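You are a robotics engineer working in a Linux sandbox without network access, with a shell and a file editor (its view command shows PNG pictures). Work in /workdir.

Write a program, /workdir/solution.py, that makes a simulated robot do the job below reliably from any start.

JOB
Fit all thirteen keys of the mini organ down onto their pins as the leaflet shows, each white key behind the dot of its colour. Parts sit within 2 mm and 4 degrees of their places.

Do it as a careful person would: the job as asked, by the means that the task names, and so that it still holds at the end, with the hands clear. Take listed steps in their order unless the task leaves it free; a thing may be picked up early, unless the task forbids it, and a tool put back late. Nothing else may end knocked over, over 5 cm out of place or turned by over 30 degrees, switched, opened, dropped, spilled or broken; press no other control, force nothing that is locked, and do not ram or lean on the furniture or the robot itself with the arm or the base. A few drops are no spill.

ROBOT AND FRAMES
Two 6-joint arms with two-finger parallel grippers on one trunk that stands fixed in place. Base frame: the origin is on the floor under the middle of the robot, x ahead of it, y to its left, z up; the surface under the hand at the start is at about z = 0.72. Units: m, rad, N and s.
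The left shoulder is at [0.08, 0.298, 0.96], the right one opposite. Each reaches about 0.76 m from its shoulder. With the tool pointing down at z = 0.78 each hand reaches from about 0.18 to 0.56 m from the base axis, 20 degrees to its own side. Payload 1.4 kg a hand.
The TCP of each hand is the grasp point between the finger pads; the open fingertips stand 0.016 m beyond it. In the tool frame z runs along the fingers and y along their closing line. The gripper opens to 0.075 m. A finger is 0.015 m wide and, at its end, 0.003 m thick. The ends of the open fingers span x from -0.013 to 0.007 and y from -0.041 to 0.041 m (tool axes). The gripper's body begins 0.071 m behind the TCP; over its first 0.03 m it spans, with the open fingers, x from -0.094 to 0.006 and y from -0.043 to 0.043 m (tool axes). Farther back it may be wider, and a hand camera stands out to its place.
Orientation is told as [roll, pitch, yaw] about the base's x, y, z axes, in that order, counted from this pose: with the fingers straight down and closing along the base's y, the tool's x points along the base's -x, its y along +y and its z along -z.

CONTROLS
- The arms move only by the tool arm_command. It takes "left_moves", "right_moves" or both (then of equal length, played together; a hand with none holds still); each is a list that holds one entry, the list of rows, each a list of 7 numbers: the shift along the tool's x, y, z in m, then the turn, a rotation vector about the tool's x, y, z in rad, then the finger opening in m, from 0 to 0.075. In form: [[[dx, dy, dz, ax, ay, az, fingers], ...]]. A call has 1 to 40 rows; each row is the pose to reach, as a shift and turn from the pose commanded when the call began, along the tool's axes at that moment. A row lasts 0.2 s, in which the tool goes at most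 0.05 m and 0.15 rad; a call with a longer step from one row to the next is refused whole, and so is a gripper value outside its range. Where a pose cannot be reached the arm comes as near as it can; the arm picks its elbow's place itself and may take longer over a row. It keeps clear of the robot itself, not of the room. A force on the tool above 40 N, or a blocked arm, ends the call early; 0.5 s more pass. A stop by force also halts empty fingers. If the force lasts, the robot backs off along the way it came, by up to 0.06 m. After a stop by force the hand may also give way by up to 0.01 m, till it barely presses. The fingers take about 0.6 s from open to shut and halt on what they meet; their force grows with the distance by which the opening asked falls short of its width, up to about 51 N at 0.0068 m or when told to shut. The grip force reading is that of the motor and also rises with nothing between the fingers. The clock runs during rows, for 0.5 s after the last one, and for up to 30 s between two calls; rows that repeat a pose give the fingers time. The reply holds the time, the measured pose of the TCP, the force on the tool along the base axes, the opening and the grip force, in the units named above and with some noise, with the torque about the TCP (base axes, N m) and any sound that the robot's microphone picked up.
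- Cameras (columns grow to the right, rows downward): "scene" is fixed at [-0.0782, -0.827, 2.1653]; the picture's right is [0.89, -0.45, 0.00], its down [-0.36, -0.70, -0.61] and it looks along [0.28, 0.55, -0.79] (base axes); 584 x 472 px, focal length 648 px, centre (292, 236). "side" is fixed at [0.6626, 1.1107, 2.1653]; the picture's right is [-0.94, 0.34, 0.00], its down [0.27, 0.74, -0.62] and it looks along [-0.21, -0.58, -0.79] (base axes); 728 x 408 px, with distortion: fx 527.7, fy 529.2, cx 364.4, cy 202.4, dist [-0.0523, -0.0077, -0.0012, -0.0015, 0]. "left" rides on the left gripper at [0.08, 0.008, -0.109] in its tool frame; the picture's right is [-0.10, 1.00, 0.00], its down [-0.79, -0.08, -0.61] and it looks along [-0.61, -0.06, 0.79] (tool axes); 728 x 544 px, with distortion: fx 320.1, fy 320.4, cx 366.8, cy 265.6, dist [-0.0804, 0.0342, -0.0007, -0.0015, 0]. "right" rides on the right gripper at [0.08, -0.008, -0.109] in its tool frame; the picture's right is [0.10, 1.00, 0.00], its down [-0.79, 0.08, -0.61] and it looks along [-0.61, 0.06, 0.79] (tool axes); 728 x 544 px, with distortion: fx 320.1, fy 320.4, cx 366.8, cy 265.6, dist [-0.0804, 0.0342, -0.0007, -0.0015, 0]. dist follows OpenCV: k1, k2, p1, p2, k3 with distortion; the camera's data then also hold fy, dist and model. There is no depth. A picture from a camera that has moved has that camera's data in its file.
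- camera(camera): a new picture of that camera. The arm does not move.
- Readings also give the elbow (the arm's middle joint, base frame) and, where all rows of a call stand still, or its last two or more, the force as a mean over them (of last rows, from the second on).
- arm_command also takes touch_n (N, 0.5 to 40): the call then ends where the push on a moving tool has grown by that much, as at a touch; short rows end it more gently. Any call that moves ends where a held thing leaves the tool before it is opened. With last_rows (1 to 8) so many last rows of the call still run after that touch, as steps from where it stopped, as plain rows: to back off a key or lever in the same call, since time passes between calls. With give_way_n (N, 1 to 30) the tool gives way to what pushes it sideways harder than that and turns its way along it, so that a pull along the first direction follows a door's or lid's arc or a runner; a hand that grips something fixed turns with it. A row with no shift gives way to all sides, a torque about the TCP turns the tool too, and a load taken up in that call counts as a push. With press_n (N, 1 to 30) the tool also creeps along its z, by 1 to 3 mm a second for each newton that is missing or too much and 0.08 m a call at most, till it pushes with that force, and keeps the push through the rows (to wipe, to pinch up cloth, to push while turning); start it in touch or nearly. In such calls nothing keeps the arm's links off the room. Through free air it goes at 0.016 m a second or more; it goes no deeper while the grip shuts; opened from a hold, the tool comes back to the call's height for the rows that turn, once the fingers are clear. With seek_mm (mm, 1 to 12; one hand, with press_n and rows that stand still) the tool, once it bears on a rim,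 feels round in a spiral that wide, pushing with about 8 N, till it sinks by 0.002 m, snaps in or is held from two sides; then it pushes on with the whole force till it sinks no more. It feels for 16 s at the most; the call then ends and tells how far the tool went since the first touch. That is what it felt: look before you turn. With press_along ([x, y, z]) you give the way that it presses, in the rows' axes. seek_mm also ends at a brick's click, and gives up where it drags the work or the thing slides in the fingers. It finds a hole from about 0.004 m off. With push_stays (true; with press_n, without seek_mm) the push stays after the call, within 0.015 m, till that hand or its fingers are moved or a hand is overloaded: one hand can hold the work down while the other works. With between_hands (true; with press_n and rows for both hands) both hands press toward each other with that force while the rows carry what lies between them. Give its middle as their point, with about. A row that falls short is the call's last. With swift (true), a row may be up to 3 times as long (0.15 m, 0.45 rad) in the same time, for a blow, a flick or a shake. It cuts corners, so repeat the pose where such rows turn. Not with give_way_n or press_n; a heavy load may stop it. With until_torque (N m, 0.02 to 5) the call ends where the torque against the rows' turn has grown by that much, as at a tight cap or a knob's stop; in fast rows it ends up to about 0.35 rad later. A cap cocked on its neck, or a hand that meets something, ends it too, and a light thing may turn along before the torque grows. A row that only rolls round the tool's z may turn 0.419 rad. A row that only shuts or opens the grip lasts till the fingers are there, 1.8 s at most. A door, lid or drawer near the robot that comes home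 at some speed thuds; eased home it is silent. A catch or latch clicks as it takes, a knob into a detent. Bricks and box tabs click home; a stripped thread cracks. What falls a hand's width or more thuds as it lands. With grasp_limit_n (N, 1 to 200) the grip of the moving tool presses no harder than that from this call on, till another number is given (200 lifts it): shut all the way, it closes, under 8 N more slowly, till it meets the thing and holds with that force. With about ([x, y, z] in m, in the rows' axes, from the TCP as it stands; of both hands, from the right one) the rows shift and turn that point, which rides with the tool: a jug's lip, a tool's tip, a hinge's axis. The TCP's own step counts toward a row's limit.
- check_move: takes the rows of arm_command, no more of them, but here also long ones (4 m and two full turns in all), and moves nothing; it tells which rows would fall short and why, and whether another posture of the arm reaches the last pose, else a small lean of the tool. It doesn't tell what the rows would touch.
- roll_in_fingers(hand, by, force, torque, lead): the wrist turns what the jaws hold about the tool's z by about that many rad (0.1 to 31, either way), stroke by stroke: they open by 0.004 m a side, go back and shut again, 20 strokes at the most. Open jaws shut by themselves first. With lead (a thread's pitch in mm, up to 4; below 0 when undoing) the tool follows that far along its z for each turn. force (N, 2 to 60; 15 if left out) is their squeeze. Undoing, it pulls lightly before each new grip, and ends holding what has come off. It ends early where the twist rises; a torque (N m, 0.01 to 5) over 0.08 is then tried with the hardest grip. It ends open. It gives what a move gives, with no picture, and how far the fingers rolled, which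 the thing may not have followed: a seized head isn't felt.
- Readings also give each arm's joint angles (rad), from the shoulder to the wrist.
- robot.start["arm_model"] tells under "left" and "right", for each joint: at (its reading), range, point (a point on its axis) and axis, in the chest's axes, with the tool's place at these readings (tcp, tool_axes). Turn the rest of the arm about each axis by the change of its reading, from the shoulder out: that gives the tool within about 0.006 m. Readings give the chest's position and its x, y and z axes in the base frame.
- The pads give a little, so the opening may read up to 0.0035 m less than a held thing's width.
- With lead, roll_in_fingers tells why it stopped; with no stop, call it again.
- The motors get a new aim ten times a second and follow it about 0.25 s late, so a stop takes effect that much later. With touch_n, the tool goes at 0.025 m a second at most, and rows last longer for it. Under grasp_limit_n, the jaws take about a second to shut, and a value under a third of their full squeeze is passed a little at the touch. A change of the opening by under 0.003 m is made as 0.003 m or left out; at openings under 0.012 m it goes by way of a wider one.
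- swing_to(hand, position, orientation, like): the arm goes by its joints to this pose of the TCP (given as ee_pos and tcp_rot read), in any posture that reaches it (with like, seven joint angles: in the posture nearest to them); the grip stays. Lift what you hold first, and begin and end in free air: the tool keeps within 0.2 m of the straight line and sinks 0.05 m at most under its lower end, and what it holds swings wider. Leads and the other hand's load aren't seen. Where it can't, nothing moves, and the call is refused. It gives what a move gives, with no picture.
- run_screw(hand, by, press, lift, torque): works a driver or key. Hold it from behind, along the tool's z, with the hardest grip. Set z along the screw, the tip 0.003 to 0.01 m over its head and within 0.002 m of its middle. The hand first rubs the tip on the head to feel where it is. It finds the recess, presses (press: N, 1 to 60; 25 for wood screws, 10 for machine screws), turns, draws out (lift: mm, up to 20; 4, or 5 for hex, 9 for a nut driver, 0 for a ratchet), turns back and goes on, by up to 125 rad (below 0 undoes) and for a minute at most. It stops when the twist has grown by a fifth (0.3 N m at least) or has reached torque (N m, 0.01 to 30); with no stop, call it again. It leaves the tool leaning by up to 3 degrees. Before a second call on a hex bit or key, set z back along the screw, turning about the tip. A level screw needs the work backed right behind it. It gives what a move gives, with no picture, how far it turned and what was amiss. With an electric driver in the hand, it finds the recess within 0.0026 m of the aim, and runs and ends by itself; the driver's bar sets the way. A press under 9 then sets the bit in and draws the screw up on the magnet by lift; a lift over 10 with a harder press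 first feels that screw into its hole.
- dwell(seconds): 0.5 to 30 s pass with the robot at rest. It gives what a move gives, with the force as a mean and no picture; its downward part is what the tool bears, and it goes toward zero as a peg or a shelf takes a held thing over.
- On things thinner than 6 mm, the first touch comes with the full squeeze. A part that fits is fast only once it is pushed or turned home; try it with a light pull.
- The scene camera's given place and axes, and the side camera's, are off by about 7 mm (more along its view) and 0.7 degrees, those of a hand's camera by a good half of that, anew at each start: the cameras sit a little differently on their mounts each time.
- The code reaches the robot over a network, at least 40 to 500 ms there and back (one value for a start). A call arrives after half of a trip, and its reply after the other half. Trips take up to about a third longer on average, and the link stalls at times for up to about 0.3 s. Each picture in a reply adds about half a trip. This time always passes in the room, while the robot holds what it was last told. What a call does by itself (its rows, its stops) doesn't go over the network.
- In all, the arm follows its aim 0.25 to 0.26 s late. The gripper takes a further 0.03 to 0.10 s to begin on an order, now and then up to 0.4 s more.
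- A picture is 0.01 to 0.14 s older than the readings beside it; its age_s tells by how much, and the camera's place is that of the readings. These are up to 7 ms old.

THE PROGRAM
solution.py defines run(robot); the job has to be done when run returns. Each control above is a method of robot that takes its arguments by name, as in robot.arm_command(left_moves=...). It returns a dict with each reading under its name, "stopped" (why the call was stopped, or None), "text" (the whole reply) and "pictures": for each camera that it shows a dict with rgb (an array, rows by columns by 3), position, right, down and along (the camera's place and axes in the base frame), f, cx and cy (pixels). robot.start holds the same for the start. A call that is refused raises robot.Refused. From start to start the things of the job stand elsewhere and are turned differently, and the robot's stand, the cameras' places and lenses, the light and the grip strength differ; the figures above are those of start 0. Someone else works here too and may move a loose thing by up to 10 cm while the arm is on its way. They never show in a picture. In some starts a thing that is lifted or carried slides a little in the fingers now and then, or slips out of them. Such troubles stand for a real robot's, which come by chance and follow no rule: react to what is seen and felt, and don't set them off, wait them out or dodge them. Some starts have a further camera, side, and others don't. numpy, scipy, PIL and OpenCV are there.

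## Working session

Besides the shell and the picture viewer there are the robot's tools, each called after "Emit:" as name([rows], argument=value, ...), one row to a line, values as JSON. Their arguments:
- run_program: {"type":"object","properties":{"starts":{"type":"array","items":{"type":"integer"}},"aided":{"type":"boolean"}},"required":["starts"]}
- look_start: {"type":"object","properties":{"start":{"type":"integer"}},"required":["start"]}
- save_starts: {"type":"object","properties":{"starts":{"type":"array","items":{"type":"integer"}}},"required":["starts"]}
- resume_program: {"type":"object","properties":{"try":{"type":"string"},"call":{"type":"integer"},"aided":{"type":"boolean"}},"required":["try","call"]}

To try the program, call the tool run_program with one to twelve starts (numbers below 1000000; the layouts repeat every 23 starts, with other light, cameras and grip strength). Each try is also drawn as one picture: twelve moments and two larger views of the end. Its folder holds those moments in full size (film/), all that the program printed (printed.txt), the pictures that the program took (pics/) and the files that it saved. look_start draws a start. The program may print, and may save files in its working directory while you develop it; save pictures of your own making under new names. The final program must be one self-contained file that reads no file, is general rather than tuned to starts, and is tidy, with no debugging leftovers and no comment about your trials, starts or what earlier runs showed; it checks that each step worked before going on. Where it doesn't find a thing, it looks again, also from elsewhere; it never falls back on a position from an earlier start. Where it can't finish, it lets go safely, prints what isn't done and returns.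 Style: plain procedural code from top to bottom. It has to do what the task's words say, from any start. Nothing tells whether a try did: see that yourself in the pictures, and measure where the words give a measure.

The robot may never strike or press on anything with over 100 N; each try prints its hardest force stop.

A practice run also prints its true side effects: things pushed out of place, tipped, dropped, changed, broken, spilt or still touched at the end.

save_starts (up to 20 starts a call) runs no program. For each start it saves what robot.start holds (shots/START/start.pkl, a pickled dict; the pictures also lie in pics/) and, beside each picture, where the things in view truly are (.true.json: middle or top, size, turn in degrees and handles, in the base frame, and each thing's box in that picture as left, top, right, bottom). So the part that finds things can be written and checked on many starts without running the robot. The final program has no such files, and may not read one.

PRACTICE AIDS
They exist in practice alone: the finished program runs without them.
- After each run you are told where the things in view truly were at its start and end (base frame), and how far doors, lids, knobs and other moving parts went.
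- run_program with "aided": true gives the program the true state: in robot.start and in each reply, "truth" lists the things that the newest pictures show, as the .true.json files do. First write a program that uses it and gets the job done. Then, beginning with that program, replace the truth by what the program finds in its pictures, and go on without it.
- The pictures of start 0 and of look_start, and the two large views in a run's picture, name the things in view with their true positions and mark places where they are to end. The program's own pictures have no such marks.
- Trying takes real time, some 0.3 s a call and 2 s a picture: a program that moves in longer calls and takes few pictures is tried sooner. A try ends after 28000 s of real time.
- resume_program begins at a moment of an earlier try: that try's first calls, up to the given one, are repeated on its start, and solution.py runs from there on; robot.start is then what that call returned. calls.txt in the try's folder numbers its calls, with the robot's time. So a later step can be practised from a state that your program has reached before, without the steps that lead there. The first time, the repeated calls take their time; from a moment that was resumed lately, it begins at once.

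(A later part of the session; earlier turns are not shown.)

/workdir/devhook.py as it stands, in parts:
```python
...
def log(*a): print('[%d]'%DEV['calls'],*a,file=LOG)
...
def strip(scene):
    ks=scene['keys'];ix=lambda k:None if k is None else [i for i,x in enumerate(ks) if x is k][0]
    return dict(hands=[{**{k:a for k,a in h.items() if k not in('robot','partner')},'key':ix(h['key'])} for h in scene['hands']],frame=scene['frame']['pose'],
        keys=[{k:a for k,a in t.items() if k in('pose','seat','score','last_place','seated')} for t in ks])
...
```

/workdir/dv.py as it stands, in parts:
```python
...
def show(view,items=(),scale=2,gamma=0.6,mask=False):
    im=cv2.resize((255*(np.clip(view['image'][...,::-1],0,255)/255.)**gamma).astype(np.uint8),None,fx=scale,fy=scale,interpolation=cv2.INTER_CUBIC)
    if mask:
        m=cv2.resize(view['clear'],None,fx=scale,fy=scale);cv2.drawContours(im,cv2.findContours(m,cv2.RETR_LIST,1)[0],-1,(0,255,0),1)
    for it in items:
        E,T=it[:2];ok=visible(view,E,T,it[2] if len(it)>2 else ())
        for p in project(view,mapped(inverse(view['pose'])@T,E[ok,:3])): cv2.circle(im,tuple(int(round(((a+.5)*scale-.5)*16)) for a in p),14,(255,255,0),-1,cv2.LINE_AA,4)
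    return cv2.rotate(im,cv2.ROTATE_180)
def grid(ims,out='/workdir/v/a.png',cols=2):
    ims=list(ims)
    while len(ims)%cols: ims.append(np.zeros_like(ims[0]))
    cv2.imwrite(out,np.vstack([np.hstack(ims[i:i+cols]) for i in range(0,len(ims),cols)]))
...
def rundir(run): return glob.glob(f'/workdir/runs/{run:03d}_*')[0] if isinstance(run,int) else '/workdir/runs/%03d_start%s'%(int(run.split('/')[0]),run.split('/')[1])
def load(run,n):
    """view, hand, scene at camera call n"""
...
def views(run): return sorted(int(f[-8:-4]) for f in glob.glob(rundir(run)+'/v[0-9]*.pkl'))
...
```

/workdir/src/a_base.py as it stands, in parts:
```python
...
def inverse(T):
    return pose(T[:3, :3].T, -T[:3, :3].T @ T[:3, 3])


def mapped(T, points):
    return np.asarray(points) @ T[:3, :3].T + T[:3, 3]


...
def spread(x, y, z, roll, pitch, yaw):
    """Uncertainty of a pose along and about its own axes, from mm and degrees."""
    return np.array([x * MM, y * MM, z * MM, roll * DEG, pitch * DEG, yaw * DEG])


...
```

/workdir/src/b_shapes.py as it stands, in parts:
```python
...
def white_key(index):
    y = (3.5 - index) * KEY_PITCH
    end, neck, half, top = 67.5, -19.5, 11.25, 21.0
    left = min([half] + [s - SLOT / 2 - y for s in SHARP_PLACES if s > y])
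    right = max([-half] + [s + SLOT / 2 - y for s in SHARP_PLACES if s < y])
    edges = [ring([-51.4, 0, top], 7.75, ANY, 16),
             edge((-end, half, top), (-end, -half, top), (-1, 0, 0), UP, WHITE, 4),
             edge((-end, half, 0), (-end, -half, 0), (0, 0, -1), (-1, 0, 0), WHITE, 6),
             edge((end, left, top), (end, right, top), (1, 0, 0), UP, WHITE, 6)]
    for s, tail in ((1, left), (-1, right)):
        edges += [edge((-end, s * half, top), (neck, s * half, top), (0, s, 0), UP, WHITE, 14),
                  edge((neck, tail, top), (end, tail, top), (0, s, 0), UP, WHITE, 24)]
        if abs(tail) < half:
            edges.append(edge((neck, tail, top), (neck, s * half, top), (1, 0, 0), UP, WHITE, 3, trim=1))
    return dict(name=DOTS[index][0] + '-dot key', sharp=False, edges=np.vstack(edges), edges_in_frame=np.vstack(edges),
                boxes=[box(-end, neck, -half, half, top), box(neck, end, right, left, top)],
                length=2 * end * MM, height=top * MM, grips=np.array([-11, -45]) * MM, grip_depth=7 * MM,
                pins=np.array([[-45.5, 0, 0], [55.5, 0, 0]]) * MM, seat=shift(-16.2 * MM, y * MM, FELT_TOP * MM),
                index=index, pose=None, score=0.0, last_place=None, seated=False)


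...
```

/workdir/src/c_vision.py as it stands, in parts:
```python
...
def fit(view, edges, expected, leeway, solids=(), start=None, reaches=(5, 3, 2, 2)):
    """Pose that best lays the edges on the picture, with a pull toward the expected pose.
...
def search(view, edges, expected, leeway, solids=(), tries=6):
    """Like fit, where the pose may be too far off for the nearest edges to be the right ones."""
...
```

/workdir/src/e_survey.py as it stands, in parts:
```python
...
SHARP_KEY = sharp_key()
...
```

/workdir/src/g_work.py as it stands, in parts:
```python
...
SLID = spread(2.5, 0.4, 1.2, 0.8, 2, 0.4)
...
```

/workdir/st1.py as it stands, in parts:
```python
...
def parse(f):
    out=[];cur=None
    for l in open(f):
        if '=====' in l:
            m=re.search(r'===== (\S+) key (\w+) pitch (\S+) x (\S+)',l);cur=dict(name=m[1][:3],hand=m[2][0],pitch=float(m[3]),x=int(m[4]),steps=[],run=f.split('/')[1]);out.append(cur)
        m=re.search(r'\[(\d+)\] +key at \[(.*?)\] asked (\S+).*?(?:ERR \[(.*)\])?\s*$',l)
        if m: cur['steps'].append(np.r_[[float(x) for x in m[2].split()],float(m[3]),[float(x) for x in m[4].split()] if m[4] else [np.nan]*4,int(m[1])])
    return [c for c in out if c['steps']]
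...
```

```bash
cd /workdir && cat src/e_survey.py; cat st1.py sv.py dv.py
```

```text
# ---------------------------------------------------------------- finding the keys

LYING = spread(4, 4, 1.5, 0.5, 0.4, 5)
CELL = 3 * MM
# From log red, green and blue to redness, yellowness and brightness.
SHADES = np.array([[1, 0, 1 / 3], [-1, 1, 1 / 3], [0, -1, 1 / 3]])
WHITE_KEYS = [white_key(index) for index in range(len(DOTS))]
SHARP_KEY = sharp_key()
# Places to look at, ahead of and beside the frame's middle, and how far off the fingers stay.
SURVEY_LOOKS = [(-0.17, 0.07, 0.11), (0.05, 0.24, 0.17), (-0.15, 0.25, 0.16)]
FURTHER_LOOKS = [(-0.17, 0.01, 0.10), (-0.17, 0.15, 0.11), (-0.05, 0.2, 0.12), (-0.13, 0.35, 0.13), (0.05, 0.35, 0.13),
                 (0.14, 0.2, 0.15), (-0.24, 0.25, 0.13), (-0.24, 0.08, 0.13)]
NEARBY_LOOKS = [(0.03, 0.0, 0.19), (0.03, 0.07, 0.12), (0.03, -0.07, 0.12), (0.11, 0.0, 0.13), (-0.05, 0.0, 0.13)]


def solids_but(scene, thing):
    """The boxes that make up the frame and the keys, leaving one of them out."""
    return [(other['pose'], corners) for other in [scene['frame'], *scene['keys']]
            if other is not thing and other['pose'] is not None for corners in other['boxes']]


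def loose(keys):
    return [key for key in keys if not key['seated']]


def turned_round(T):
    return T @ pose(turn([0, 0, np.pi]), [0, 0, 0])


def spine(key, T, count=15):
    """Points along the middle of a key; T may be many poses."""
    along = np.linspace(-0.5, 0.5, count)[:, None] * key['length']
    return T[..., None, :2, 3] + along * T[..., None, :2, 0]


def distances(these, those):
    """From each of these points to the nearest of those."""
    return np.linalg.norm(these[..., None, :] - those, axis=-1).min(-1)


def colour_at(view, T, places):
    """Median colour at places on a thing, given in mm; not a number where the picture shows none of them."""
    points = mapped(inverse(view['pose']) @ T, np.array(places) * MM)
    points = points[in_picture(view, points)]
    if len(points) < len(places) / 3:
        return np.full(3, np.nan)
    return np.median(sample(view['image'], project(view, points)[None])[0], axis=0) + 1


def dot_misfits(view, T):
    """How far the dot of the white key at this pose is from each of the eight colours."""
    dot = colour_at(view, T, ring([-51.4, 0, 21], 5.6, ANY, 12)[:, :3] / MM)
    white = colour_at(view, T, [(x, y, 21) for x in (-63, -40) for y in (-7, 7)])
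    colours = np.array([colour for _, colour in DOTS]) / 245
    # Overexposure brightens a dot against its key, and blur makes it paler.
    looks = [pale + (1 - pale) * np.minimum(gain * colours, 256 / white)
             for gain in (1, 1.15, 1.3, 1.5)[:4 if white.max() > 230 else 2] for pale in (0, 0.1, 0.2, 0.3)]
    return np.linalg.norm(looks - dot / white, axis=2).min(0)


def looks_black(view, T):
    """Whether the top of a sharp at this pose is dark, and greyer than the desk around it."""
    top = np.log([colour_at(view, T, [(x + d, 0, 32.2) for d in (-4, 0, 4)]) for x in (-28, -12, 4, 20, 35)])
    top = top[~np.isnan(top[:, 0])] - np.log(colour_at(view, T, ring([0, 0, 0], 62, ANY, 40)[:, :3] / MM))
    return len(top) >= 3 and 0.03 < np.sort(top @ GREY)[1] < 0.65 and top.mean(1).max() < 0.85


def open_desk(view, frame, yaws):
    """Poses on the desk around the frame that the camera is near to and has in its picture."""
    x, y = frame['pose'][:2, 3]
    poses = desk_poses(np.arange(x - 0.38, x + 0.3, 4 * MM), np.arange(y - 0.5, y + 0.5, 4 * MM), [0.0])
    points = mapped(inverse(view['pose']), poses[:, :3, 3] + [0, 0, 0.02])
    keep = (np.linalg.norm(points, axis=1) < 0.45) & in_picture(view, points)
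    keep &= np.abs(mapped(inverse(frame['pose']), poses[:, :3, 3])).max(1) > 0.105
    return (poses[keep, None] @ desk_poses([0.0], [0.0], yaws) @ shift(z=-DESK)).reshape(-1, 4, 4)


def note_sighting(keys, key, view, T, quality):
    """Take this as where the key lies, unless a better sighting speaks against it."""
    score = 1 + quality - np.linalg.norm(T[:3, 3] - view['pose'][:3, 3])
    rivals = [other for other in loose(keys) if other['pose'] is not None
              and distances(spine(key, T), spine(other, other['pose'], 40)).min() < 9 * MM]
    if key['sharp']:
        spare = [other for other in rivals if other['sharp']] or [other for other in loose(keys) if other['sharp']]
        key = min(spare, key=lambda other: other['score'])
    if all(score > other['score'] for other in rivals + [key]):
        for other in rivals:
            other.update(pose=None, score=0.0)
        key.update(pose=T, score=score)


def note_white_key(view, T, keys):
    """Tell by its dot and its outline which white key lies at this pose."""
    misfits, sightings = dot_misfits(view, T), []
    for key in loose(keys[:len(DOTS)]):
        if misfits[key['index']] < min(0.3, misfits.min() + 0.15):
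            result = search(view, key['edges'], levelled(T), LYING / [2, 2, 1, 1, 1, 2], tries=1)
            if result['support'] > 0.7 and result['count'] > 55:
                sightings.append((result['support'] - misfits[key['index']], key, result['pose']))
    if sightings:
        quality, key, T = max(sightings, key=lambda sighting: sighting[0])
        note_sighting(keys, key, view, T, quality)


def spot_white_keys(view, frame, keys):
    edges = WHITE_KEYS[1]['edges']
    head, to_head = edges[edges[:, 0] < -19 * MM], shift(-45 * MM)
    poses = open_desk(view, frame, np.arange(0, 360, 12) * DEG)
    for T in peaks(poses, rate(view, placed_edges(head[::3], inverse(to_head)), poses, 3.5 * MM), 0.015, 24):
        result = search(view, head, T @ inverse(to_head), LYING, tries=1)
        if result['support'] > 0.6:
            note_white_key(view, result['pose'], keys)


def fit_sharp(view, T, leeway, solids, tries):
    """A sharp's fit, whichever way round suits the picture better."""
    first = search(view, SHARP_KEY['edges'], T, leeway, solids, tries)
    second = fit(view, SHARP_KEY['edges'], turned_round(first['pose']), leeway, solids)
    third = fit(view, SHARP_KEY['edges'], turned_round(second['pose']), leeway, solids)
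    return max(first, second, third, key=lambda result: result['count'] * result['support'])


def spot_sharps(view, frame, keys):
    poses = open_desk(view, frame, np.arange(0, 180, 8) * DEG)
    for T in peaks(poses, rate(view, SHARP_KEY['edges'][::3], poses, 3 * MM), 0.012, 30):
        result = fit_sharp(view, T, LYING * [2, 1, 1, 1, 1, 1], (), tries=1)
        if result['support'] > 0.5 and result['count'] > 45 and looks_black(view, result['pose']):
            note_sighting(keys, SHARP_KEY, view, result['pose'], result['support'])


def note_bare_desk(view, scene):
    """Vote for the cells of the desk that show in its own colour, and against the others."""
    points = mapped(inverse(view['pose']), scene['cells'].reshape(-1, 3))
    seen = in_picture(view, points) & (np.linalg.norm(points, axis=1) < 0.45)
    pixels = project(view, points).reshape(*scene['votes'].shape, 2)
    shades = np.log(sample(cv2.GaussianBlur(view['image'], (0, 0), 1.2), pixels).reshape(-1, 3) + 4) @ SHADES
    x, y, _ = mapped(inverse(scene['frame']['pose']), scene['cells'].reshape(-1, 3)).T
    mostly_desk = seen & (np.abs(x + 0.06) < 0.18) & (np.abs(y) < 0.32) & (np.maximum(np.abs(x), np.abs(y)) > 0.12)
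    if mostly_desk.sum() > 1000:
        shades -= np.median(shades[mostly_desk], axis=0)
        bare = np.all((shades > [-0.11, -0.2, -1.0]) & (shades < [0.2, 0.3, 0.6]), axis=1)
        scene['votes'] += (seen * np.where(bare, 1, -0.6)).reshape(scene['votes'].shape)


def look_for_keys(scene, place, distance):
    """Look down at a place on the desk with the nearer hand, and note the loose keys that show."""
    hand = min(scene['hands'], key=lambda hand: np.linalg.norm(hand['pivots'][0][:2] - place) + 0.06 * hand['parked'])
    goal = viewpoint(hand, [*place, DESK], distance, pitch=0.15)
    if goal is None:
        return
    travel(hand, goal, height=0.1, opening=0.0)
    view, frame, keys = look(hand), scene['frame'], scene['keys']
    note_bare_desk(view, scene)
    if loose(keys[:len(DOTS)]):
        spot_white_keys(view, frame, keys)
    if loose(keys[len(DOTS):]):
        spot_sharps(view, frame, keys)
    log('survey', hand['name'], place, ' '.join('%s%.2f' % (key['name'][:3], key['score']) for key in keys if key['pose'] is not None and not key['seated']))


def around_frame(scene, looks):
    middle = scene['frame']['pose'][:2, 3]
    return [(middle + [x, side * y], distance) for side in (-1, 1) for x, y, distance in looks]


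def survey(scene):
    """Find the keys, and map the desk around them."""
    x, y = scene['frame']['pose'][:2, 3]
    xs, ys = np.arange(x - 0.3, x + 0.2, CELL), np.arange(y - 0.45, y + 0.45, CELL)
    scene['cells'] = desk_poses(xs, ys, [0.0])[:, :3, 3].reshape(len(xs), len(ys), 3)
    scene['votes'] = np.zeros((len(xs), len(ys)))
    for place, distance in around_frame(scene, SURVEY_LOOKS):
        look_for_keys(scene, place, distance)
    for place, distance in around_frame(scene, FURTHER_LOOKS[:4]):
        if any(key['pose'] is None for key in scene['keys']):
            look_for_keys(scene, place, distance)
    # The floor can pass for desk, so nothing nearer than the nearest key counts as desk.
    front = min([x - 0.1] + [spine(key, key['pose'])[:, 0].min() for key in scene['keys'] if key['pose'] is not None])
    scene['votes'][xs < front - 0.01] = -np.inf


def lose_sight(key, place):
    key.update(pose=None, score=0.0, last_place=place[:2])


def find_key(scene, key):
    """Look until the key shows: first around where it was last, then all over the desk."""
    for other in scene['keys']:
        other['score'] *= 0.9
    looks = around_frame(scene, SURVEY_LOOKS + FURTHER_LOOKS)
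    if key['last_place'] is not None:
        looks = [(key['last_place'] + [x, y], distance) for x, y, distance in NEARBY_LOOKS] + looks
    for place, distance in looks:
        look_for_keys(scene, place, distance)
        if key['pose'] is not None:
            return
    raise Trouble(f'the {key["name"]} is nowhere to be seen')
import re,sys,glob,numpy as np
np.set_printoptions(precision=1,suppress=True,linewidth=200)
def parse(f):
    out=[];cur=None
    for l in open(f):
        if '=====' in l:
            m=re.search(r'===== (\S+) key (\w+) pitch (\S+) x (\S+)',l);cur=dict(name=m[1][:3],hand=m[2][0],pitch=float(m[3]),x=int(m[4]),steps=[],run=f.split('/')[1]);out.append(cur)
        m=re.search(r'\[(\d+)\] +key at \[(.*?)\] asked (\S+).*?(?:ERR \[(.*)\])?\s*$',l)
        if m: cur['steps'].append(np.r_[[float(x) for x in m[2].split()],float(m[3]),[float(x) for x in m[4].split()] if m[4] else [np.nan]*4,int(m[1])])
    return [c for c in out if c['steps']]
if __name__=='__main__':
  for f in sorted(sum([glob.glob('runs/%03d_*/log.txt'%int(r)) for r in sys.argv[1:]],[])):
    print(f.split('/')[1])
    o=[]
    for c in parse(f):
        S=np.array(c['steps']);e=np.nanmean(S[1:,7:10],0)
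        o.append('%s %s%3d%s n%-2d e%4.1f %4.1f %4.1f'%(c['name'],c['hand'],-100*c['pitch'],'e' if abs(c['x'])>20 else ' ',len(S),*e))
    for i in range(0,len(o),5): print(' | '.join(o[i:i+5]))
# sv.py run n n n : show views with the held key / frame overlay
from dv import *
run=sys.argv[1];ims=[]
V=views(run)
for n in map(int,sys.argv[2:]):
    n=min(V,key=lambda v:abs(v-n));v,h,sc=load(run,n)
    nx=[m for m in V if m>n]
    items=[]
    if h['key'] is not None: items.append((h['key']['edges'],v['pose']@h['tip']@inverse(h['grip'])))
    items+=[(k['edges'],k['pose']) for k in sc['keys'] if k['pose'] is not None and not k['seated'] and k is not h['key']]
    im=show(v,items,scale=1);cv2.putText(im,str(n),(10,30),0,1,(0,255,0),2);ims.append(im)
grid(ims)
# offline helpers: loads the source parts into this namespace
import glob,pickle,json,sys
for f in sorted(glob.glob('/workdir/src/[a-z]_*.py')): exec(compile(open(f).read(),f,'exec'))
np.set_printoptions(precision=2,suppress=True,linewidth=200)
class FakeRobot:
    def __init__(s,st): s.start=st
def old_view(hand,f):
    d=pickle.load(open(f,'rb'));p=d['r']['pictures'][hand['name']];note_reading(hand,d['last'])
    hand['reading']=given_camera_pose(p)@inverse(hand['mount']);hand['q']=solve_joints(hand,hand['reading'],hand['q'],-.1)[0]
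    return make_view(hand,p)
def show(view,items=(),scale=2,gamma=0.6,mask=False):
    im=cv2.resize((255*(np.clip(view['image'][...,::-1],0,255)/255.)**gamma).astype(np.uint8),None,fx=scale,fy=scale,interpolation=cv2.INTER_CUBIC)
    if mask:
        m=cv2.resize(view['clear'],None,fx=scale,fy=scale);cv2.drawContours(im,cv2.findContours(m,cv2.RETR_LIST,1)[0],-1,(0,255,0),1)
    for it in items:
        E,T=it[:2];ok=visible(view,E,T,it[2] if len(it)>2 else ())
        for p in project(view,mapped(inverse(view['pose'])@T,E[ok,:3])): cv2.circle(im,tuple(int(round(((a+.5)*scale-.5)*16)) for a in p),14,(255,255,0),-1,cv2.LINE_AA,4)
    return cv2.rotate(im,cv2.ROTATE_180)
def grid(ims,out='/workdir/v/a.png',cols=2):
    ims=list(ims)
    while len(ims)%cols: ims.append(np.zeros_like(ims[0]))
    cv2.imwrite(out,np.vstack([np.hstack(ims[i:i+cols]) for i in range(0,len(ims),cols)]))
def all_truth(s):
    th={}
    for f in glob.glob(f'/workdir/shots/{s%23}/pics/000_*.true.json'):
        for t in json.load(open(f))['things']:
            if 'size' in t: th[(t['name'],tuple(t['centre']))]=t
    return list(th.values())
def tpose(t): return on_desk(t['centre'][0],t['centre'][1],np.radians(t['yaw']+90))
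def mmdeg(T): return untwist(T)/[MM,MM,MM,DEG,DEG,DEG]
def load_old(run,n):
    d=pickle.load(open(f'/workdir/runs/{run}/v{n:03d}.pkl','rb'))
    h=d['hand'];K=d['view']['lens'];rgb=cv2.imdecode(d['rgb'],1)
    v=make_view(h,dict(rgb=rgb,f=K[0,0],fy=K[1,1],cx=K[0,2]+.5,cy=K[1,2]+.5,dist=d['view']['distortion']))
    return v,h,[{**key_frame(),'pose':d['things'][0]['pose']}],d
def log(*a): pass
def rd(h): return ''
def rundir(run): return glob.glob(f'/workdir/runs/{run:03d}_*')[0] if isinstance(run,int) else '/workdir/runs/%03d_start%s'%(int(run.split('/')[0]),run.split('/')[1])
def load(run,n):
    """view, hand, scene at camera call n"""
    D=rundir(run);d=pickle.load(open(f'{D}/v{n:04d}.pkl','rb'));st=d['scene']
    keys=[white_key(i) for i in range(8)]+[sharp_key() for _ in range(5)]
    for k,x in zip(keys,st['keys']): k.update(x)
    for h in st['hands']: h['key']=None if h['key'] is None else keys[h['key']]
    h=[h for h in st['hands'] if h['name']==d['name']][0];f=picfile(D,n)
    p=json.load(open(f+'.json'));p['rgb']=cv2.imread(f+'.png')[...,::-1]
    return make_view(h,p),h,dict(hands=st['hands'],keys=keys,frame={**key_frame(),'pose':st['frame']},truth=d['truth'])
def views(run): return sorted(int(f[-8:-4]) for f in glob.glob(rundir(run)+'/v[0-9]*.pkl'))
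def picfile(D,n):
    V=sorted(int(f[-8:-4]) for f in glob.glob(D+'/v[0-9]*.pkl'));P=sorted((f[:-4] for f in glob.glob(D+'/pics/*.png') if '/000_' not in f),key=lambda f:int(f.split('/')[-1].split('_')[0]))
    return P[len(P)-len(V)+V.index(n)]
def state(run,n=None):
    D=rundir(run);f=sorted(glob.glob(D+'/state*.pkl'))[-1] if n is None else f'{D}/state{n:04d}.pkl'
    st=pickle.load(open(f,'rb'));keys=[white_key(i) for i in range(8)]+[sharp_key() for _ in range(5)]
    for k,x in zip(keys,st['keys']): k.update(x)
    return dict(hands=st['hands'],keys=keys,frame={**key_frame(),'pose':st['frame']},cells=st['cells'],votes=st['votes'])
```

```bash
cd /workdir && python3 st1.py 26 | cut -c1-200 | head -40; ls runs | tail -12; df -h . | tail -1
```

```text
026_start0
red l  0  n5  e-0.3  0.3  0.9 | ora l 20e n6  e-1.1 -0.1  1.3 | yel l  0  n5  e 0.1 -0.0 -0.2 | gre l  0  n5  e-0.3 -0.1  0.3 | blu l  0  n5  e 0.1 -0.0  0.1
pur l 10  n5  e-0.5  0.2  0.5 | pin r 15e n6  e-1.0 -0.2  1.4 | bla l-10  n5  e 0.1  0.1  1.0 | sha l  0  n13 e 0.9 -0.3 -1.7 | sha l  0  n5  e 1.0  0.2 -1.4
sha l  0  n5  e 1.1  0.2 -0.6 | sha l  0  n16 e 1.1  0.0 -1.8 | sha l  0  n14 e 1.2 -0.0 -1.8
026_start11
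red l  5  n5  e-0.5  0.2  0.6 | ora l 40e n6  e-1.4 -0.1  0.8 | yel l 20  n6  e-0.4  0.1  0.2 | gre r 40e n4  e-1.4 -0.4  0.9 | blu l 15e n7  e-0.7  0.0  1.0
pur l 15e n5  e-0.8 -0.0  0.5 | pin r 15e n7  e-0.5 -0.1  0.8 | bla r 15e n7  e-0.9 -0.4  1.1 | sha l 20  n5  e 0.8 -0.5 -0.2 | sha l 25  n7  e 0.8 -0.8 -0.1
sha l 30  n5  e 0.7 -0.5  0.2 | sha l 40  n5  e 0.2 -0.3  0.2 | sha r 45  n14 e 0.6  0.1  0.0
026_start12
red l  0  n6  e-0.6  0.5  1.2 | ora l 20e n7  e-0.6  0.1  0.7 | yel l  5  n6  e-0.4  0.0  0.3 | gre l  5  n5  e-0.4 -0.2  0.4 | blu l  0  n9  e-0.2 -0.1  0.2
pur l  0  n6  e-0.2  0.0  0.2 | pin r 20e n7  e-0.5  0.1  0.1 | bla l 10  n5  e-0.2  0.0  0.8 | sha l  0  n32 e 0.9 -0.6 -1.3 | sha l  0  n14 e 1.0 -0.3 -1.0
sha l  0  n10 e-0.1 -0.0  2.2 | sha l  5  n6  e 0.5  0.0 -0.4 | sha l 10  n25 e 1.0 -0.4 -1.6 | sha l 10  n14 e 1.1 -0.3 -1.6 | sha l 15  n6  e-0.2  0.2  1.7
026_start2
red l  0  n5  e-0.2  0.3  0.8 | ora l 25e n5  e-1.1 -0.2  0.8 | yel l  5  n6  e-0.3 -0.2  0.5 | gre l 45  n6  e-0.4  0.3  0.3 | blu l 15  n5  e-0.0 -0.3 -2.5
pur l 15  n6  e-0.4  0.1  0.3 | pin r 35e n5  e-0.8  0.1  0.1 | bla l 15e n6  e-1.0 -0.3  0.9 | sha l 10  n10 e 0.8 -0.4 -1.3 | sha l 15  n9  e 0.7 -0.5 -0.5
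sha l 20  n5  e 0.8 -0.3 -0.6 | sha l 25  n8  e 0.5 -0.2 -0.1 | sha l 30  n6  e 0.7 -0.2 -0.0
026_start4
red l  0  n6  e-0.5  0.5  1.5 | ora l 45e n5  e-1.2  0.1  0.6 | yel l 15  n6  e-0.4  0.2  0.7 | gre l 30e n6  e-1.1  0.0  0.7 | blu l 15  n5  e-0.5  0.0  0.6
pur l 15  n5  e-0.1 -0.0  0.7 | pin r 30e n5  e-0.5 -0.2  0.7 | bla l 15e n6  e-0.7 -0.2  1.1 | sha l 15  n8  e 1.1 -0.4 -0.4 | sha l 15  n25 e 0.9 -0.7 -0.1
sha l 15  n6  e 0.8 -0.5 -0.8 | sha l 20  n5  e 0.7 -0.5 -0.2 | sha l 25  n6  e 0.7 -0.4 -0.3 | sha l 30  n12 e 0.9 -0.3  0.1
026_start5
red l 20  n5  e-0.6  0.2  1.2 | ora r 20e n16 e-1.3 -0.1  1.0 | yel l 20e n14 e-0.8  0.1  0.8 | gre r 15e n7  e-0.5  0.0  0.5 | blu r 15  n6  e-0.3 -0.2  0.2
pur l 45e n5  e-1.1 -0.1  0.4 | pin r 10  n5  e-0.4 -0.1 -0.0 | bla r 25e n5  e-0.7 -0.0  0.8 | sha l 35  n6  e 0.2 -0.5  0.4 | sha l 40  n16 e 0.0 -0.5  0.1
sha r 30  n15 e 0.7  0.3 -0.3 | sha r 25  n13 e 1.3  0.5 -1.0 | sha r 20  n28 e 1.6  0.5 -1.3 | sha r 20  n24 e 1.6  0.5 -1.2 | sha r 20  n20 e 1.5  0.5 -1.4
sha r 20  n7  e 1.5  0.2 -1.4
026_start7
red l  0  n5  e-0.4  0.2  1.1 | ora l 35e n5  e-1.3  0.1  1.1 | yel l  5  n6  e-0.2 -0.5  0.2 | gre l 20e n5  e-1.1 -0.0  1.1 | blu l 10  n6  e-0.1  0.3  0.3
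pur l 15  n5  e-0.3 -0.1  0.8 | pin r 30e n5  e-0.7 -0.1  0.6 | bla l 25  n5  e-0.5  0.1  1.0 | sha l 10  n12 e 0.9 -0.3 -0.7 | sha l 15  n24 e 1.0 -0.7 -0.4
sha l 15  n12 e 1.1 -0.4 -0.8 | sha l 20  n13 e 1.5 -0.1 -2.0 | sha l 25  n26 e 1.3 -0.0 -0.7 | sha l 25  n6  e 0.8 -0.1 -0.4 | sha l 30  n23 e 1.7 -0.6 -1.3
sha l 30  n26 e 1.3  0.5  0.2 | sha l 30  n13 e 0.9 -0.4  0.1
026_start9
red l-10  n5  e 0.0  0.3  0.7 | ora r 15  n6  e-0.2 -0.1  0.8 | yel l  0  n6  e-0.1  0.0  0.6
025_start1
025_start10
025_start3
025_start6
026_start0
026_start11
026_start12
026_start2
026_start4
026_start5
026_start7
026_start9
/dev/vda        252G  4.0G   78G   5% /
```

View /workdir/start0/pics/000_scene.png

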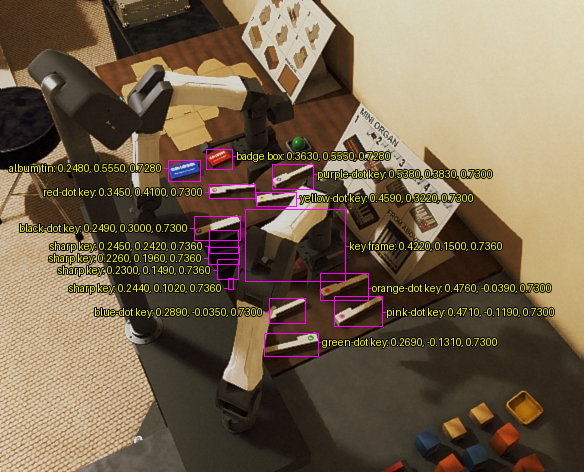

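```bash
cd /workdir && cat > t18.py <<'E'
from st1 import *
rows={0:[],1:[]}
for f in sorted(sum([glob.glob('runs/%03d_*/log.txt'%int(r)) for r in sys.argv[1:]],[])):
    for c in parse(f):
        S=np.array(c['steps']);sh=int(c['name']=='sha')
        # true pose = est - err ; attempts = steps where asked<13
        for i,s in enumerate(S):
            if s[6]<13.5 and not np.isnan(s[7]):
                t=s[:3]-s[7:10]
                if i and S[i-1][2]-S[i-1][9]<13.5: continue
                if t[2]>13.5 and s[2]<s[6]+3.5: continue
                rows[sh].append([*t,s[4],s[5]-s[10],t[2]<13.5,*(S[i-1][:2]-S[i-1][7:9])])
for sh in (0,1):
    R=np.array(rows[sh]);print('sharp' if sh else 'white',len(R))
    xs=np.arange(-5,3,.5)
    print('x   ',' '.join('%5.1f'%x for x in xs))
    for lab,m in (('ok  ',R[:,5]==1),('blk ',R[:,5]==0)):
        print(lab,' '.join('%5d'%((R[m,0]>=x)&(R[m,0]<x+.5)).sum() for x in xs))
    print('y')
    for lab,m in (('ok  ',R[:,5]==1),('blk ',(R[:,5]==0)&(R[:,0]>-1.8))):
        print(lab,' '.join('%5d'%((R[m,1]>=x)&(R[m,1]<x+.5)).sum() for x in xs))
    b=R[(R[:,5]==0)&(R[:,0]>-1.8)];print(b[:14,:5])
E
python3 t18.py 25 26 | head -60
```

```text
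white 122
x     -5.0  -4.5  -4.0  -3.5  -3.0  -2.5  -2.0  -1.5  -1.0  -0.5   0.0   0.5   1.0   1.5   2.0   2.5
ok       0     0     0     0     0     0     5     0    46     0    27     0     9     0     0     0
blk      0     0     0     0     0     0     0     0     0     0     2     0     0     0     0     0
y
ok       0     0     0     0     0     0     0     3    12    30    33     9     0     0     0     0
blk      0     0     0     0     0    12     0    11     0     4     1     1     4     2     0     0
[[ 3.2 -0.3 16.5 -0.6  0. ]
 [ 3.2 -2.3 16.5 -0.6  0. ]
 [ 3.2 -0.2 16.4 -0.6 -0. ]
 [ 4.2 -1.2 15.5 -0.8  0. ]
 [ 3.2 -0.2 15.5 -0.6 -0. ]
 [ 3.2 -0.3 15.5 -1.   0. ]
 [ 4.2 -1.2 15.5 -1.  -0. ]
 [ 4.2 -1.3 15.5 -1.1 -0. ]
 [ 5.1 -2.3 15.5 -1.5 -0. ]
 [ 4.2 -2.2 16.4 -1.1  0. ]
 [ 3.2 -2.3 16.4 -0.4  0. ]
 [ 4.2  1.2 15.5 -0.9  0. ]
 [ 4.2 -2.3 16.5 -0.5 -0. ]
 [ 5.2 -1.3 15.5 -1.  -0.1]]
sharp 184
x     -5.0  -4.5  -4.0  -3.5  -3.0  -2.5  -2.0  -1.5  -1.0  -0.5   0.0   0.5   1.0   1.5   2.0   2.5
ok       0     0     0     0     3     2     4    10     7    19     1     4     0     0     0     0
blk      9    12    20    16    23    26     2     4     0     1     0     0     1     0     1     3
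y
ok       0     0     0     0     0     0     0     1     7    23     8    11     0     0     0     0
blk      0     0     0     0     0     0     0     0     0     2     0    14     0     3     0     0
[[ 2.5  0.6 15.9 -0.4 -0. ]
 [ 3.5  1.6 15.9 -0.3  0. ]
 [ 3.5  0.6 15.9 -0.5 -1. ]
 [ 4.5  0.6 15.9 -0.7 -0. ]
 [ 3.5  0.6 15.9 -0.4 -1. ]
 [ 3.5  0.6 14.9 -0.6 -1. ]
 [ 2.5  0.6 15.9 -0.2 -1. ]
 [ 3.5  0.6 15.9 -0.3 -0. ]
 [ 2.5  0.6 14.9 -0.3 -1.1]
 [ 3.5  0.6 14.9 -0.3 -0. ]
 [ 2.5  0.6 14.9 -0.3  0. ]
 [ 1.5  0.6 14.9 -0.1  0. ]
 [-1.5  1.5 20.9 -0.1 -0.1]
 [-1.5  1.6 17.9 -0.1  0. ]]
```

```bash
cd /workdir && grep -A60 '===== orange' runs/026_start5/log.txt | grep -e 'key at' -e held -e frame | sed -e 's/  */ /g' | cut -c1-150 | head -40
```

```text
[106] held 0.92 83 [-1.44 -0.07 0.68 0.05 0.2 -0.23]
[106] frame 0.84 281 [ 0.78 -0.63 1.71 0.06 -0.11 0.04]
[106] key at [-3.72 0.59 38. -0.25 0.75 -0.41] asked 40.0 F [0.2, -0.5, -0.6] gap 21.5 ERR [-0.9 0.3 1.5 -0.4]
[108] held 0.96 86 [-0.13 -0.03 0.03 0.01 0.12 -0. ]
[108] frame 0.84 282 [-0.32 0.65 -0.33 -0. -0.01 0.04]
[108] key at [ 0.93 -1.03 28.06 -0.15 -0.18 -0.07] asked 26.0 F [-1.5, -0.3, 0.9] gap 21.5 ERR [-1.3 -0.3 0.6 -0.1]
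[110] held 0.93 84 [-0.05 -0.02 0.07 -0.01 -0.01 0. ]
[110] frame 0.87 285 [ 0.4 0.09 0.73 0.03 -0.12 -0.09]
[110] key at [-2.88 -1.57 22.68 -0.07 0.19 -0.02] asked 26.0 F [4.1, 3.7, 0.0] gap 21.5 ERR [-1.1 0.2 1.2 -0. ]
[112] held 0.94 85 [-0.08 -0.03 0.09 -0.01 0.01 -0.01]
[112] frame 0.85 285 [-0.34 -0.32 -0.16 0. 0.06 0.04]
[112] key at [-2.6 -1.08 24.08 -0.07 0.21 -0.05] asked 26.0 F [-1.5, -0.5, -0.1] gap 21.5 ERR [-0.8 -0.3 0.6 -0.1]
[114] held 0.94 85 [-0.07 -0.02 0.08 -0. 0.03 -0.01]
[114] frame 0.85 284 [ 0. -0.25 0.14 0. -0. -0.04]
[114] key at [-1.1 0.29 19.74 0.14 -0.06 -0.02] asked 17.2 F [0.2, -0.1, 0.1] gap 21.5 ERR [-1.3 0. 1.2 -0. ]
[116] held 0.97 87 [-0.16 -0.03 0.1 0.01 0.06 0.01]
[116] frame 0.87 289 [ 0.18 0.04 -0.18 0.01 0. 0.01]
[116] key at [-0.87 0.69 17. 0.13 0.02 -0.01] asked 12.8 F [-0.2, 0.6, 0.4] gap 21.5 ERR [-1.1 0.4 1.5 -0. ]
[118] held 0.98 88 [-0.06 -0.02 0.09 -0.01 -0. -0. ]
[118] frame 0.86 284 [ 0.18 -0.24 0.03 0.01 -0.01 -0.02]
[118] key at [-0.39 0.5 13.65 -0.16 -0.16 -0.02] asked 10.0 F [-0.4, -0.2, 0.4] gap 21.5 ERR [-1.6 0.3 1.1 -0. ]
[120] held 0.94 85 [-0.1 -0.02 0.11 -0.01 0.03 -0.02]
[120] frame 0.87 289 [-0.09 0.23 0.36 0. 0.03 -0.02]
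[120] key at [-3.76 -0.86 25.81 -0.22 0.17 -0. ] asked 26.0 F [0.4, -0.3, -0.2] gap 21.5 ERR [-1. -0.1 1.3 -0. ]
[122] held 0.96 86 [-0.05 -0.02 0.08 0.01 -0.01 0.01]
[122] frame 0.87 289 [ 0.09 0.07 -0.32 0.02 -0.05 0.03]
[122] key at [-2.28 0.08 22.81 -0.06 -0.07 0.01] asked 18.9 F [1.7, 1.3, 0.5] gap 21.5 ERR [-1.5 -0.2 1.3 0. ]
[124] held 0.93 84 [-0.03 -0.02 0.05 -0.01 0. 0. ]
[124] frame 0.87 291 [-0.11 0.11 -0.24 -0.03 0.05 0.06]
[124] key at [-0.82 1.11 22.5 0.05 -0.18 -0.03] asked 15.9 F [1.1, 0.0, 2.9] gap 21.5 ERR [-1. -0.1 1. -0. ]
[126] held 0.96 86 [-0.15 -0.03 0.03 0.01 0.16 -0. ]
[126] frame 0.85 287 [ 0. -0.1 0.29 -0.01 0. -0. ]
[126] key at [ 0.51 1.44 28.43 0.09 -0.12 0.01] asked 26.0 F [0.1, 0.2, -1.1] gap 21.5 ERR [-1.7 0.2 0.9 0. ]
```

```bash
cd /workdir && cat > t19.py <<'E'
from st1 import *
for f in sorted(sum([glob.glob('runs/%03d_*/log.txt'%int(r)) for r in sys.argv[1:]],[])):
    for c in parse(f):
        S=np.array(c['steps']);t=S[:,:3]-S[:,7:10]
        m=(S[:,6]<13.5)&(t[:,0]>2.2)&(t[:,2]>13.5)
        if m.any(): print(c['run'],c['name'],c['hand'],c['pitch'],S[m,-1].astype(int)[:8],S[m,0][:8])
E
python3 t19.py 25 26 | head -20
```

```text
025_start10 red l -0.15 [83 85 87 89] [2.9 2.4 2.8 3.4]
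025_start3 yel l -0.15 [159 161 163 165] [2.7 2.4 3.7 3.5]
025_start6 red l -0.45 [84 86 88] [5.3 3.4 2.4]
025_start6 ora r -0.55 [135] [2.8]
025_start6 yel l -0.6 [207 209 211 219 221 229 231 233] [1.8 3.9 3.8 2.6 2.6 2.5 3.5 3.8]
025_start6 yel l -0.55 [264 266 268 270 276 278 280 282] [3.1 3.5 3.3 3.9 3.7 4.5 3.5 3.8]
025_start6 gre r -0.45 [319 321 323] [2.6 2.4 3.2]
025_start6 pin r -0.35 [442 444] [3.  3.3]
025_start6 sha r -0.55 [653 655 657 659 665 667 669 671] [1.5 1.9 2.7 3.1 1.9 2.7 1.5 1.8]
```

```bash
cd /workdir && cat > t20.py <<'E'
from dv import *
from st1 import parse
import os
if not os.path.exists('sharpset.pkl'):
    out=[]
    for f in sorted(glob.glob('runs/02[56]_*/log.txt')):
        run='%d/%s'%(int(f[5:8]),f.split('/')[1].split('start')[1])
        for c in parse(f):
            if c['name']!='sha': continue
            S=np.array(c['steps']);n=int(S[0,-1]);free=[0]
            for i in range(1,len(S)):
                free.append(i)
                if S[i,6]<15: break
            e=np.nanmean(S[free[1:],7:10],0)
            v,h,sc=load(run,n);v2,h2,sc2=load(run,int(S[1,-1]))
            out.append(dict(run=run,n=n,v=v,tip=v['pose']@h['tip'],g0=h['grip'],g1=h2['grip'],e=e,F=sc['frame']['pose'],pitch=c['pitch'],hand=c['hand']))
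    pickle.dump(out,open('sharpset.pkl','wb'))
D=pickle.load(open('sharpset.pkl','rb'))
def err(d,g): return d['e']+1e3*(mapped(inverse(d['F'])@d['tip']@inverse(g),[0,0,.016])-mapped(inverse(d['F'])@d['tip']@inverse(d['g1']),[0,0,.016]))
def report(name,f):
    E=np.array([err(d,f(d)) for d in D]);s=np.array([1 if d['hand']=='l' else -1 for d in D]);E[:,1]*=s
    print('%-20s'%name,'med',np.nanmedian(E,0),'mad',1.48*np.nanmedian(abs(E-np.nanmedian(E,0)),0),'sd',np.nanstd(E,0));return E
def with_(edges,lee=SLID): return lambda d:inverse(fit(d['v'],edges,d['tip']@inverse(d['g0']),lee,start=d['tip']@inverse(d['g1']))['pose'])@d['tip']
if __name__=='__main__':
    print(len(D));report('prior',lambda d:d['g0']);report('now',lambda d:d['g1'])
    E=SHARP_KEY['edges_in_frame']
    report('refit',with_(E))
    for k in (.99,.98):
        E2=E.copy();E2[:,1]*=k;report('narrow %g'%k,with_(E2))
    report('z.5',with_(E,spread(2.5,.4,.5,.8,2,.4)))
    report('tight',with_(E,spread(1,.4,.5,.8,1,.4)))
    report('full edges',with_(SHARP_KEY['edges']))
    report('no bottom',with_(E[12:]))
    report('no top',with_(np.vstack([E[:12],E[27:]])))
E
time python3 t20.py | head -30
```

```text
65
prior                med [ 0.9  0.1 -0.9] mad [0.7 0.3 1.1] sd [0.9 0.3 1.2]
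now                  med [ 0.8 -0.3 -0.4] mad [0.5 0.3 0.8] sd [0.7 0.3 1. ]
refit                med [ 0.8 -0.3 -0.4] mad [0.5 0.3 0.9] sd [0.7 0.3 1. ]
narrow 0.99          med [ 0.7 -0.3 -0.4] mad [0.6 0.3 0.9] sd [0.7 0.3 1.1]
narrow 0.98          med [ 0.7 -0.4 -0.4] mad [0.6 0.3 0.9] sd [0.8 0.3 1.1]
z.5                  med [ 0.9 -0.4 -0.7] mad [0.4 0.3 0.9] sd [0.8 0.3 1.1]
tight                med [ 0.9 -0.4 -0.8] mad [0.4 0.3 0.9] sd [0.8 0.3 1.1]
full edges           med [ 0.9 -0.  -0.6] mad [0.4 0.3 0.9] sd [0.7 0.3 1. ]
no bottom            med [ 0.5 -0.3 -0.3] mad [0.6 0.3 0.9] sd [0.9 0.3 0.9]
no top               med [ 0.7 -0.3 -0.2] mad [0.4 0.3 0.8] sd [0.7 0.3 1. ]
real	0m4.814s
user	0m4.202s
sys	0m0.640s
```

```bash
cd /workdir && cat > t21.py <<'E'
import re,sys,glob,numpy as np
np.set_printoptions(precision=1,suppress=True,linewidth=200)
A={0:[],1:[]}
for f in sorted(sum([glob.glob('runs/%03d_*/log.txt'%int(r)) for r in sys.argv[1:]],[])):
    first=False
    for l in open(f):
        if '=====' in l: cur=l.split('=====')[1].strip().replace('-dot key','')[:34];first=True
        m=re.search(r'\[(\d+)\] held (\S+) (\d+) \[(.*)\]',l)
        if m:
            x=np.array([float(a) for a in m[4].split()]);s=float(m[2]);sh=int('sharp' in cur);A[sh].append((s,int(m[3])))
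            if abs(x[0])>2.6 or abs(x[2])>2.2 or abs(x[4])>2 or s<(.55 if sh else .75): print(f.split('/')[1],m[1],cur,'F' if first else '',s,m[3],x)
            first=False
for k in A: print(k,np.percentile(np.array(A[k])*[100,1],[0,2,10,50],axis=0).T)
E
python3 t21.py 25 26 | head -40
```

```text
025_start10 155 orange left pitch -0.60 x -45 F 0.73 66 [-1.3  0.1  0.8 -0.2  0.   0.4]
025_start10 227 green right pitch -0.55 x -45 F 0.57 50 [-1.1  0.   0.5 -0.1  0.3 -0.1]
025_start10 229 green right pitch -0.55 x -45  0.62 55 [-0.4 -0.   0.  -0.   0.1  0. ]
025_start3 153 yellow left pitch -0.15 x -45 F 0.73 66 [-0.8 -0.2  1.3  0.1  0.1 -0.1]
025_start3 199 green right pitch -0.20 x -45 F 0.63 56 [ 0.3  0.   1.4 -0.3  0.2  0. ]
025_start3 226 blue right pitch -0.15 x -45 F 0.74 69 [-0.7 -0.2  0.7  0.3  0.4 -0.4]
025_start3 283 purple left pitch -0.35 x -45 F 0.71 67 [-1.1 -0.3  0.7  0.5  0.1 -0.4]
025_start6 76 red left pitch -0.45 x -45 F 0.65 56 [-0.2 -0.1 -0.1  0.2  0.  -0.1]
025_start6 123 orange right pitch -0.55 x -45 F 0.68 63 [-0.4  0.2  0.3 -0.2 -0.   0.1]
025_start6 125 orange right pitch -0.55 x -45  0.7 64 [-0.2  0.   0.   0.   0.1  0.1]
025_start6 241 yellow left pitch -0.60 x -45  0.64 55 [-0.6  0.2  0.4 -0.1 -0.2  0.2]
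025_start6 524 sharp key left pitch -0.65 x -28 F 0.76 45 [-2.6 -0.3  1.7  0.4  0.8 -0.3]
025_start6 583 sharp key right pitch -0.65 x -4 F 0.65 42 [ 0.5  0.4  1.6 -0.4 -2.1 -0.2]
025_start6 647 sharp key right pitch -0.55 x -4 F 0.57 38 [ 1.8  0.  -3.2 -0.2  1.8  0.1]
026_start11 399 sharp key left pitch 0.00 x 4 back F 0.59 23 [ 2.5 -0.1  1.9  0.2  5.5  0.1]
026_start12 734 sharp key left pitch -0.15 x -4 F 0.79 53 [-2.4 -0.   2.7  0.4  0.3  0.1]
026_start2 220 blue left pitch -0.15 x -11 F 0.8 59 [ 1.4 -0.3  3.1  0.2  0.9 -0.3]
026_start4 197 blue right pitch 0.00 x 11 back (' F 0.69 27 [-5.5 -0.4  1.7  0.5  2.4 -0.4]
026_start5 158 yellow left pitch -0.20 x -45 F 0.72 65 [-1.1 -0.1  1.4  0.2  0.3 -0.2]
026_start5 677 sharp key right pitch -0.20 x -4  0.89 42 [-1.1 -0.2  0.9  0.7  2.  -0.1]
026_start7 303 black left pitch -0.25 x -11 F 0.71 58 [-0.5 -0.1  0.1 -0.   0.1  0.1]
026_start7 425 sharp key left pitch -0.15 x -4  0.57 27 [-1.6  0.2  0.4 -0.4  3.4 -0.1]
026_start7 441 sharp key left pitch -0.15 x -4 F 0.88 56 [-0.4 -0.2  2.4  0.3  1.  -0.1]
026_start7 582 sharp key left pitch -0.25 x -4  0.72 31 [-0.1  0.   0.1 -0.1  3.1 -0.1]
026_start7 677 sharp key left pitch -0.30 x -4  0.8 36 [-1.8  0.2  0.4 -0.4  4.3 -0.1]
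026_start7 693 sharp key left pitch -0.30 x -4 F 0.93 64 [ 1.2 -0.1 -0.3 -0.8 -2.2  0.4]
026_start7 749 sharp key left pitch -0.30 x -4  0.73 33 [-2.   0.  -0.8  0.   6.2  0. ]
0 [[57.  73.7 82.  95. ]
 [27.  56.  64.  75. ]]
1 [[57.  57.7 68.  80.5]
 [23.  25.6 33.6 51. ]]
```

```bash
cd /workdir && ls v | head -50; grep -c ODD runs/02[56]_*/log.txt; grep -h SEEN runs/025_start10/log.txt runs/026_start11/log.txt | grep -v -E '0\.7(46|52)\]' | cut -c1-150 | head -12
```

```text
a.png
b.png
scenes.png
runs/025_start1/log.txt:0
runs/025_start10/log.txt:0
runs/025_start3/log.txt:0
runs/025_start6/log.txt:0
runs/026_start0/log.txt:0
runs/026_start11/log.txt:0
runs/026_start12/log.txt:0
runs/026_start2/log.txt:0
runs/026_start4/log.txt:2
runs/026_start5/log.txt:0
runs/026_start7/log.txt:0
runs/026_start9/log.txt:80
[132] SEEN orange-dot key [0.532, -0.111, 0.73] -115.0 tilt 0 prev [ 531. -111.  772. -115.    0.]
[134] SEEN orange-dot key [0.567, -0.103, 0.73] -113.0 tilt 0 prev [ 532. -111.  730. -115.    0.]
[341] SEEN pink-dot key [0.497, -0.183, 0.73] 5.0 tilt 0 prev [ 493. -183.  771.    4.    1.]
[113] SEEN orange-dot key [0.478, -0.121, 0.73] -113.0 tilt 0 prev [ 479. -121.  773. -113.    0.]
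[178] SEEN green-dot key [0.327, -0.182, 0.73] -85.0 tilt 0 prev [ 361. -205.  730.  -86.    0.]
[212] SEEN green-dot key [0.363, -0.205, 0.73] -113.0 tilt 0 prev [ 364. -206.  771. -113.    1.]
[355] SEEN black-dot key [0.383, 0.09, 0.73] -5.0 tilt 0 prev [383.  89. 770.  -5.   0.]
[406] SEEN sharp key [0.322, 0.308, 0.736] -5.0 tilt 0 prev [323. 313. 773.  -5.   0.]
```

```bash
cd /workdir && grep ODD runs/026_start4/log.txt | cut -c1-250; grep ODD runs/026_start9/log.txt | cut -c1-200 | head -2; cat > t22.py <<'E'
from dv import *
import glob
# leaflet views: fingertip looks point forward
ims=[]
for run,k in (('26/0',0),):
    D=rundir(run);V=views(run)
    for n in V[:16]:
        v,h,sc=load(run,n);im=show(v,scale=1,gamma=.8);im=cv2.resize(im,None,fx=.4,fy=.4);cv2.putText(im,str(n),(10,30),0,1,(0,255,0),2);ims.append(im)
grid(ims,cols=4)
E
python3 t22.py
```

```text
[302] ODD {'stopped in row 4 (left hand)': 'the held thing left the tool; the commanded pose is now the measured one'}
[316] ODD {'stopped in row 4 (left hand)': 'the held thing left the tool; the commanded pose is now the measured one'}
[175] ODD {'right hand out of reach, approached as far as the arm can': "row 1 (row 1: the arm would meet the robot's body; short by 0.007 m and 0.017 rad)"}
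[177] ODD {'right hand out of reach, approached as far as the arm can': "row 1 (row 1: the arm would meet the robot's body; short by 0.01 m and 0.0 rad)"}
```

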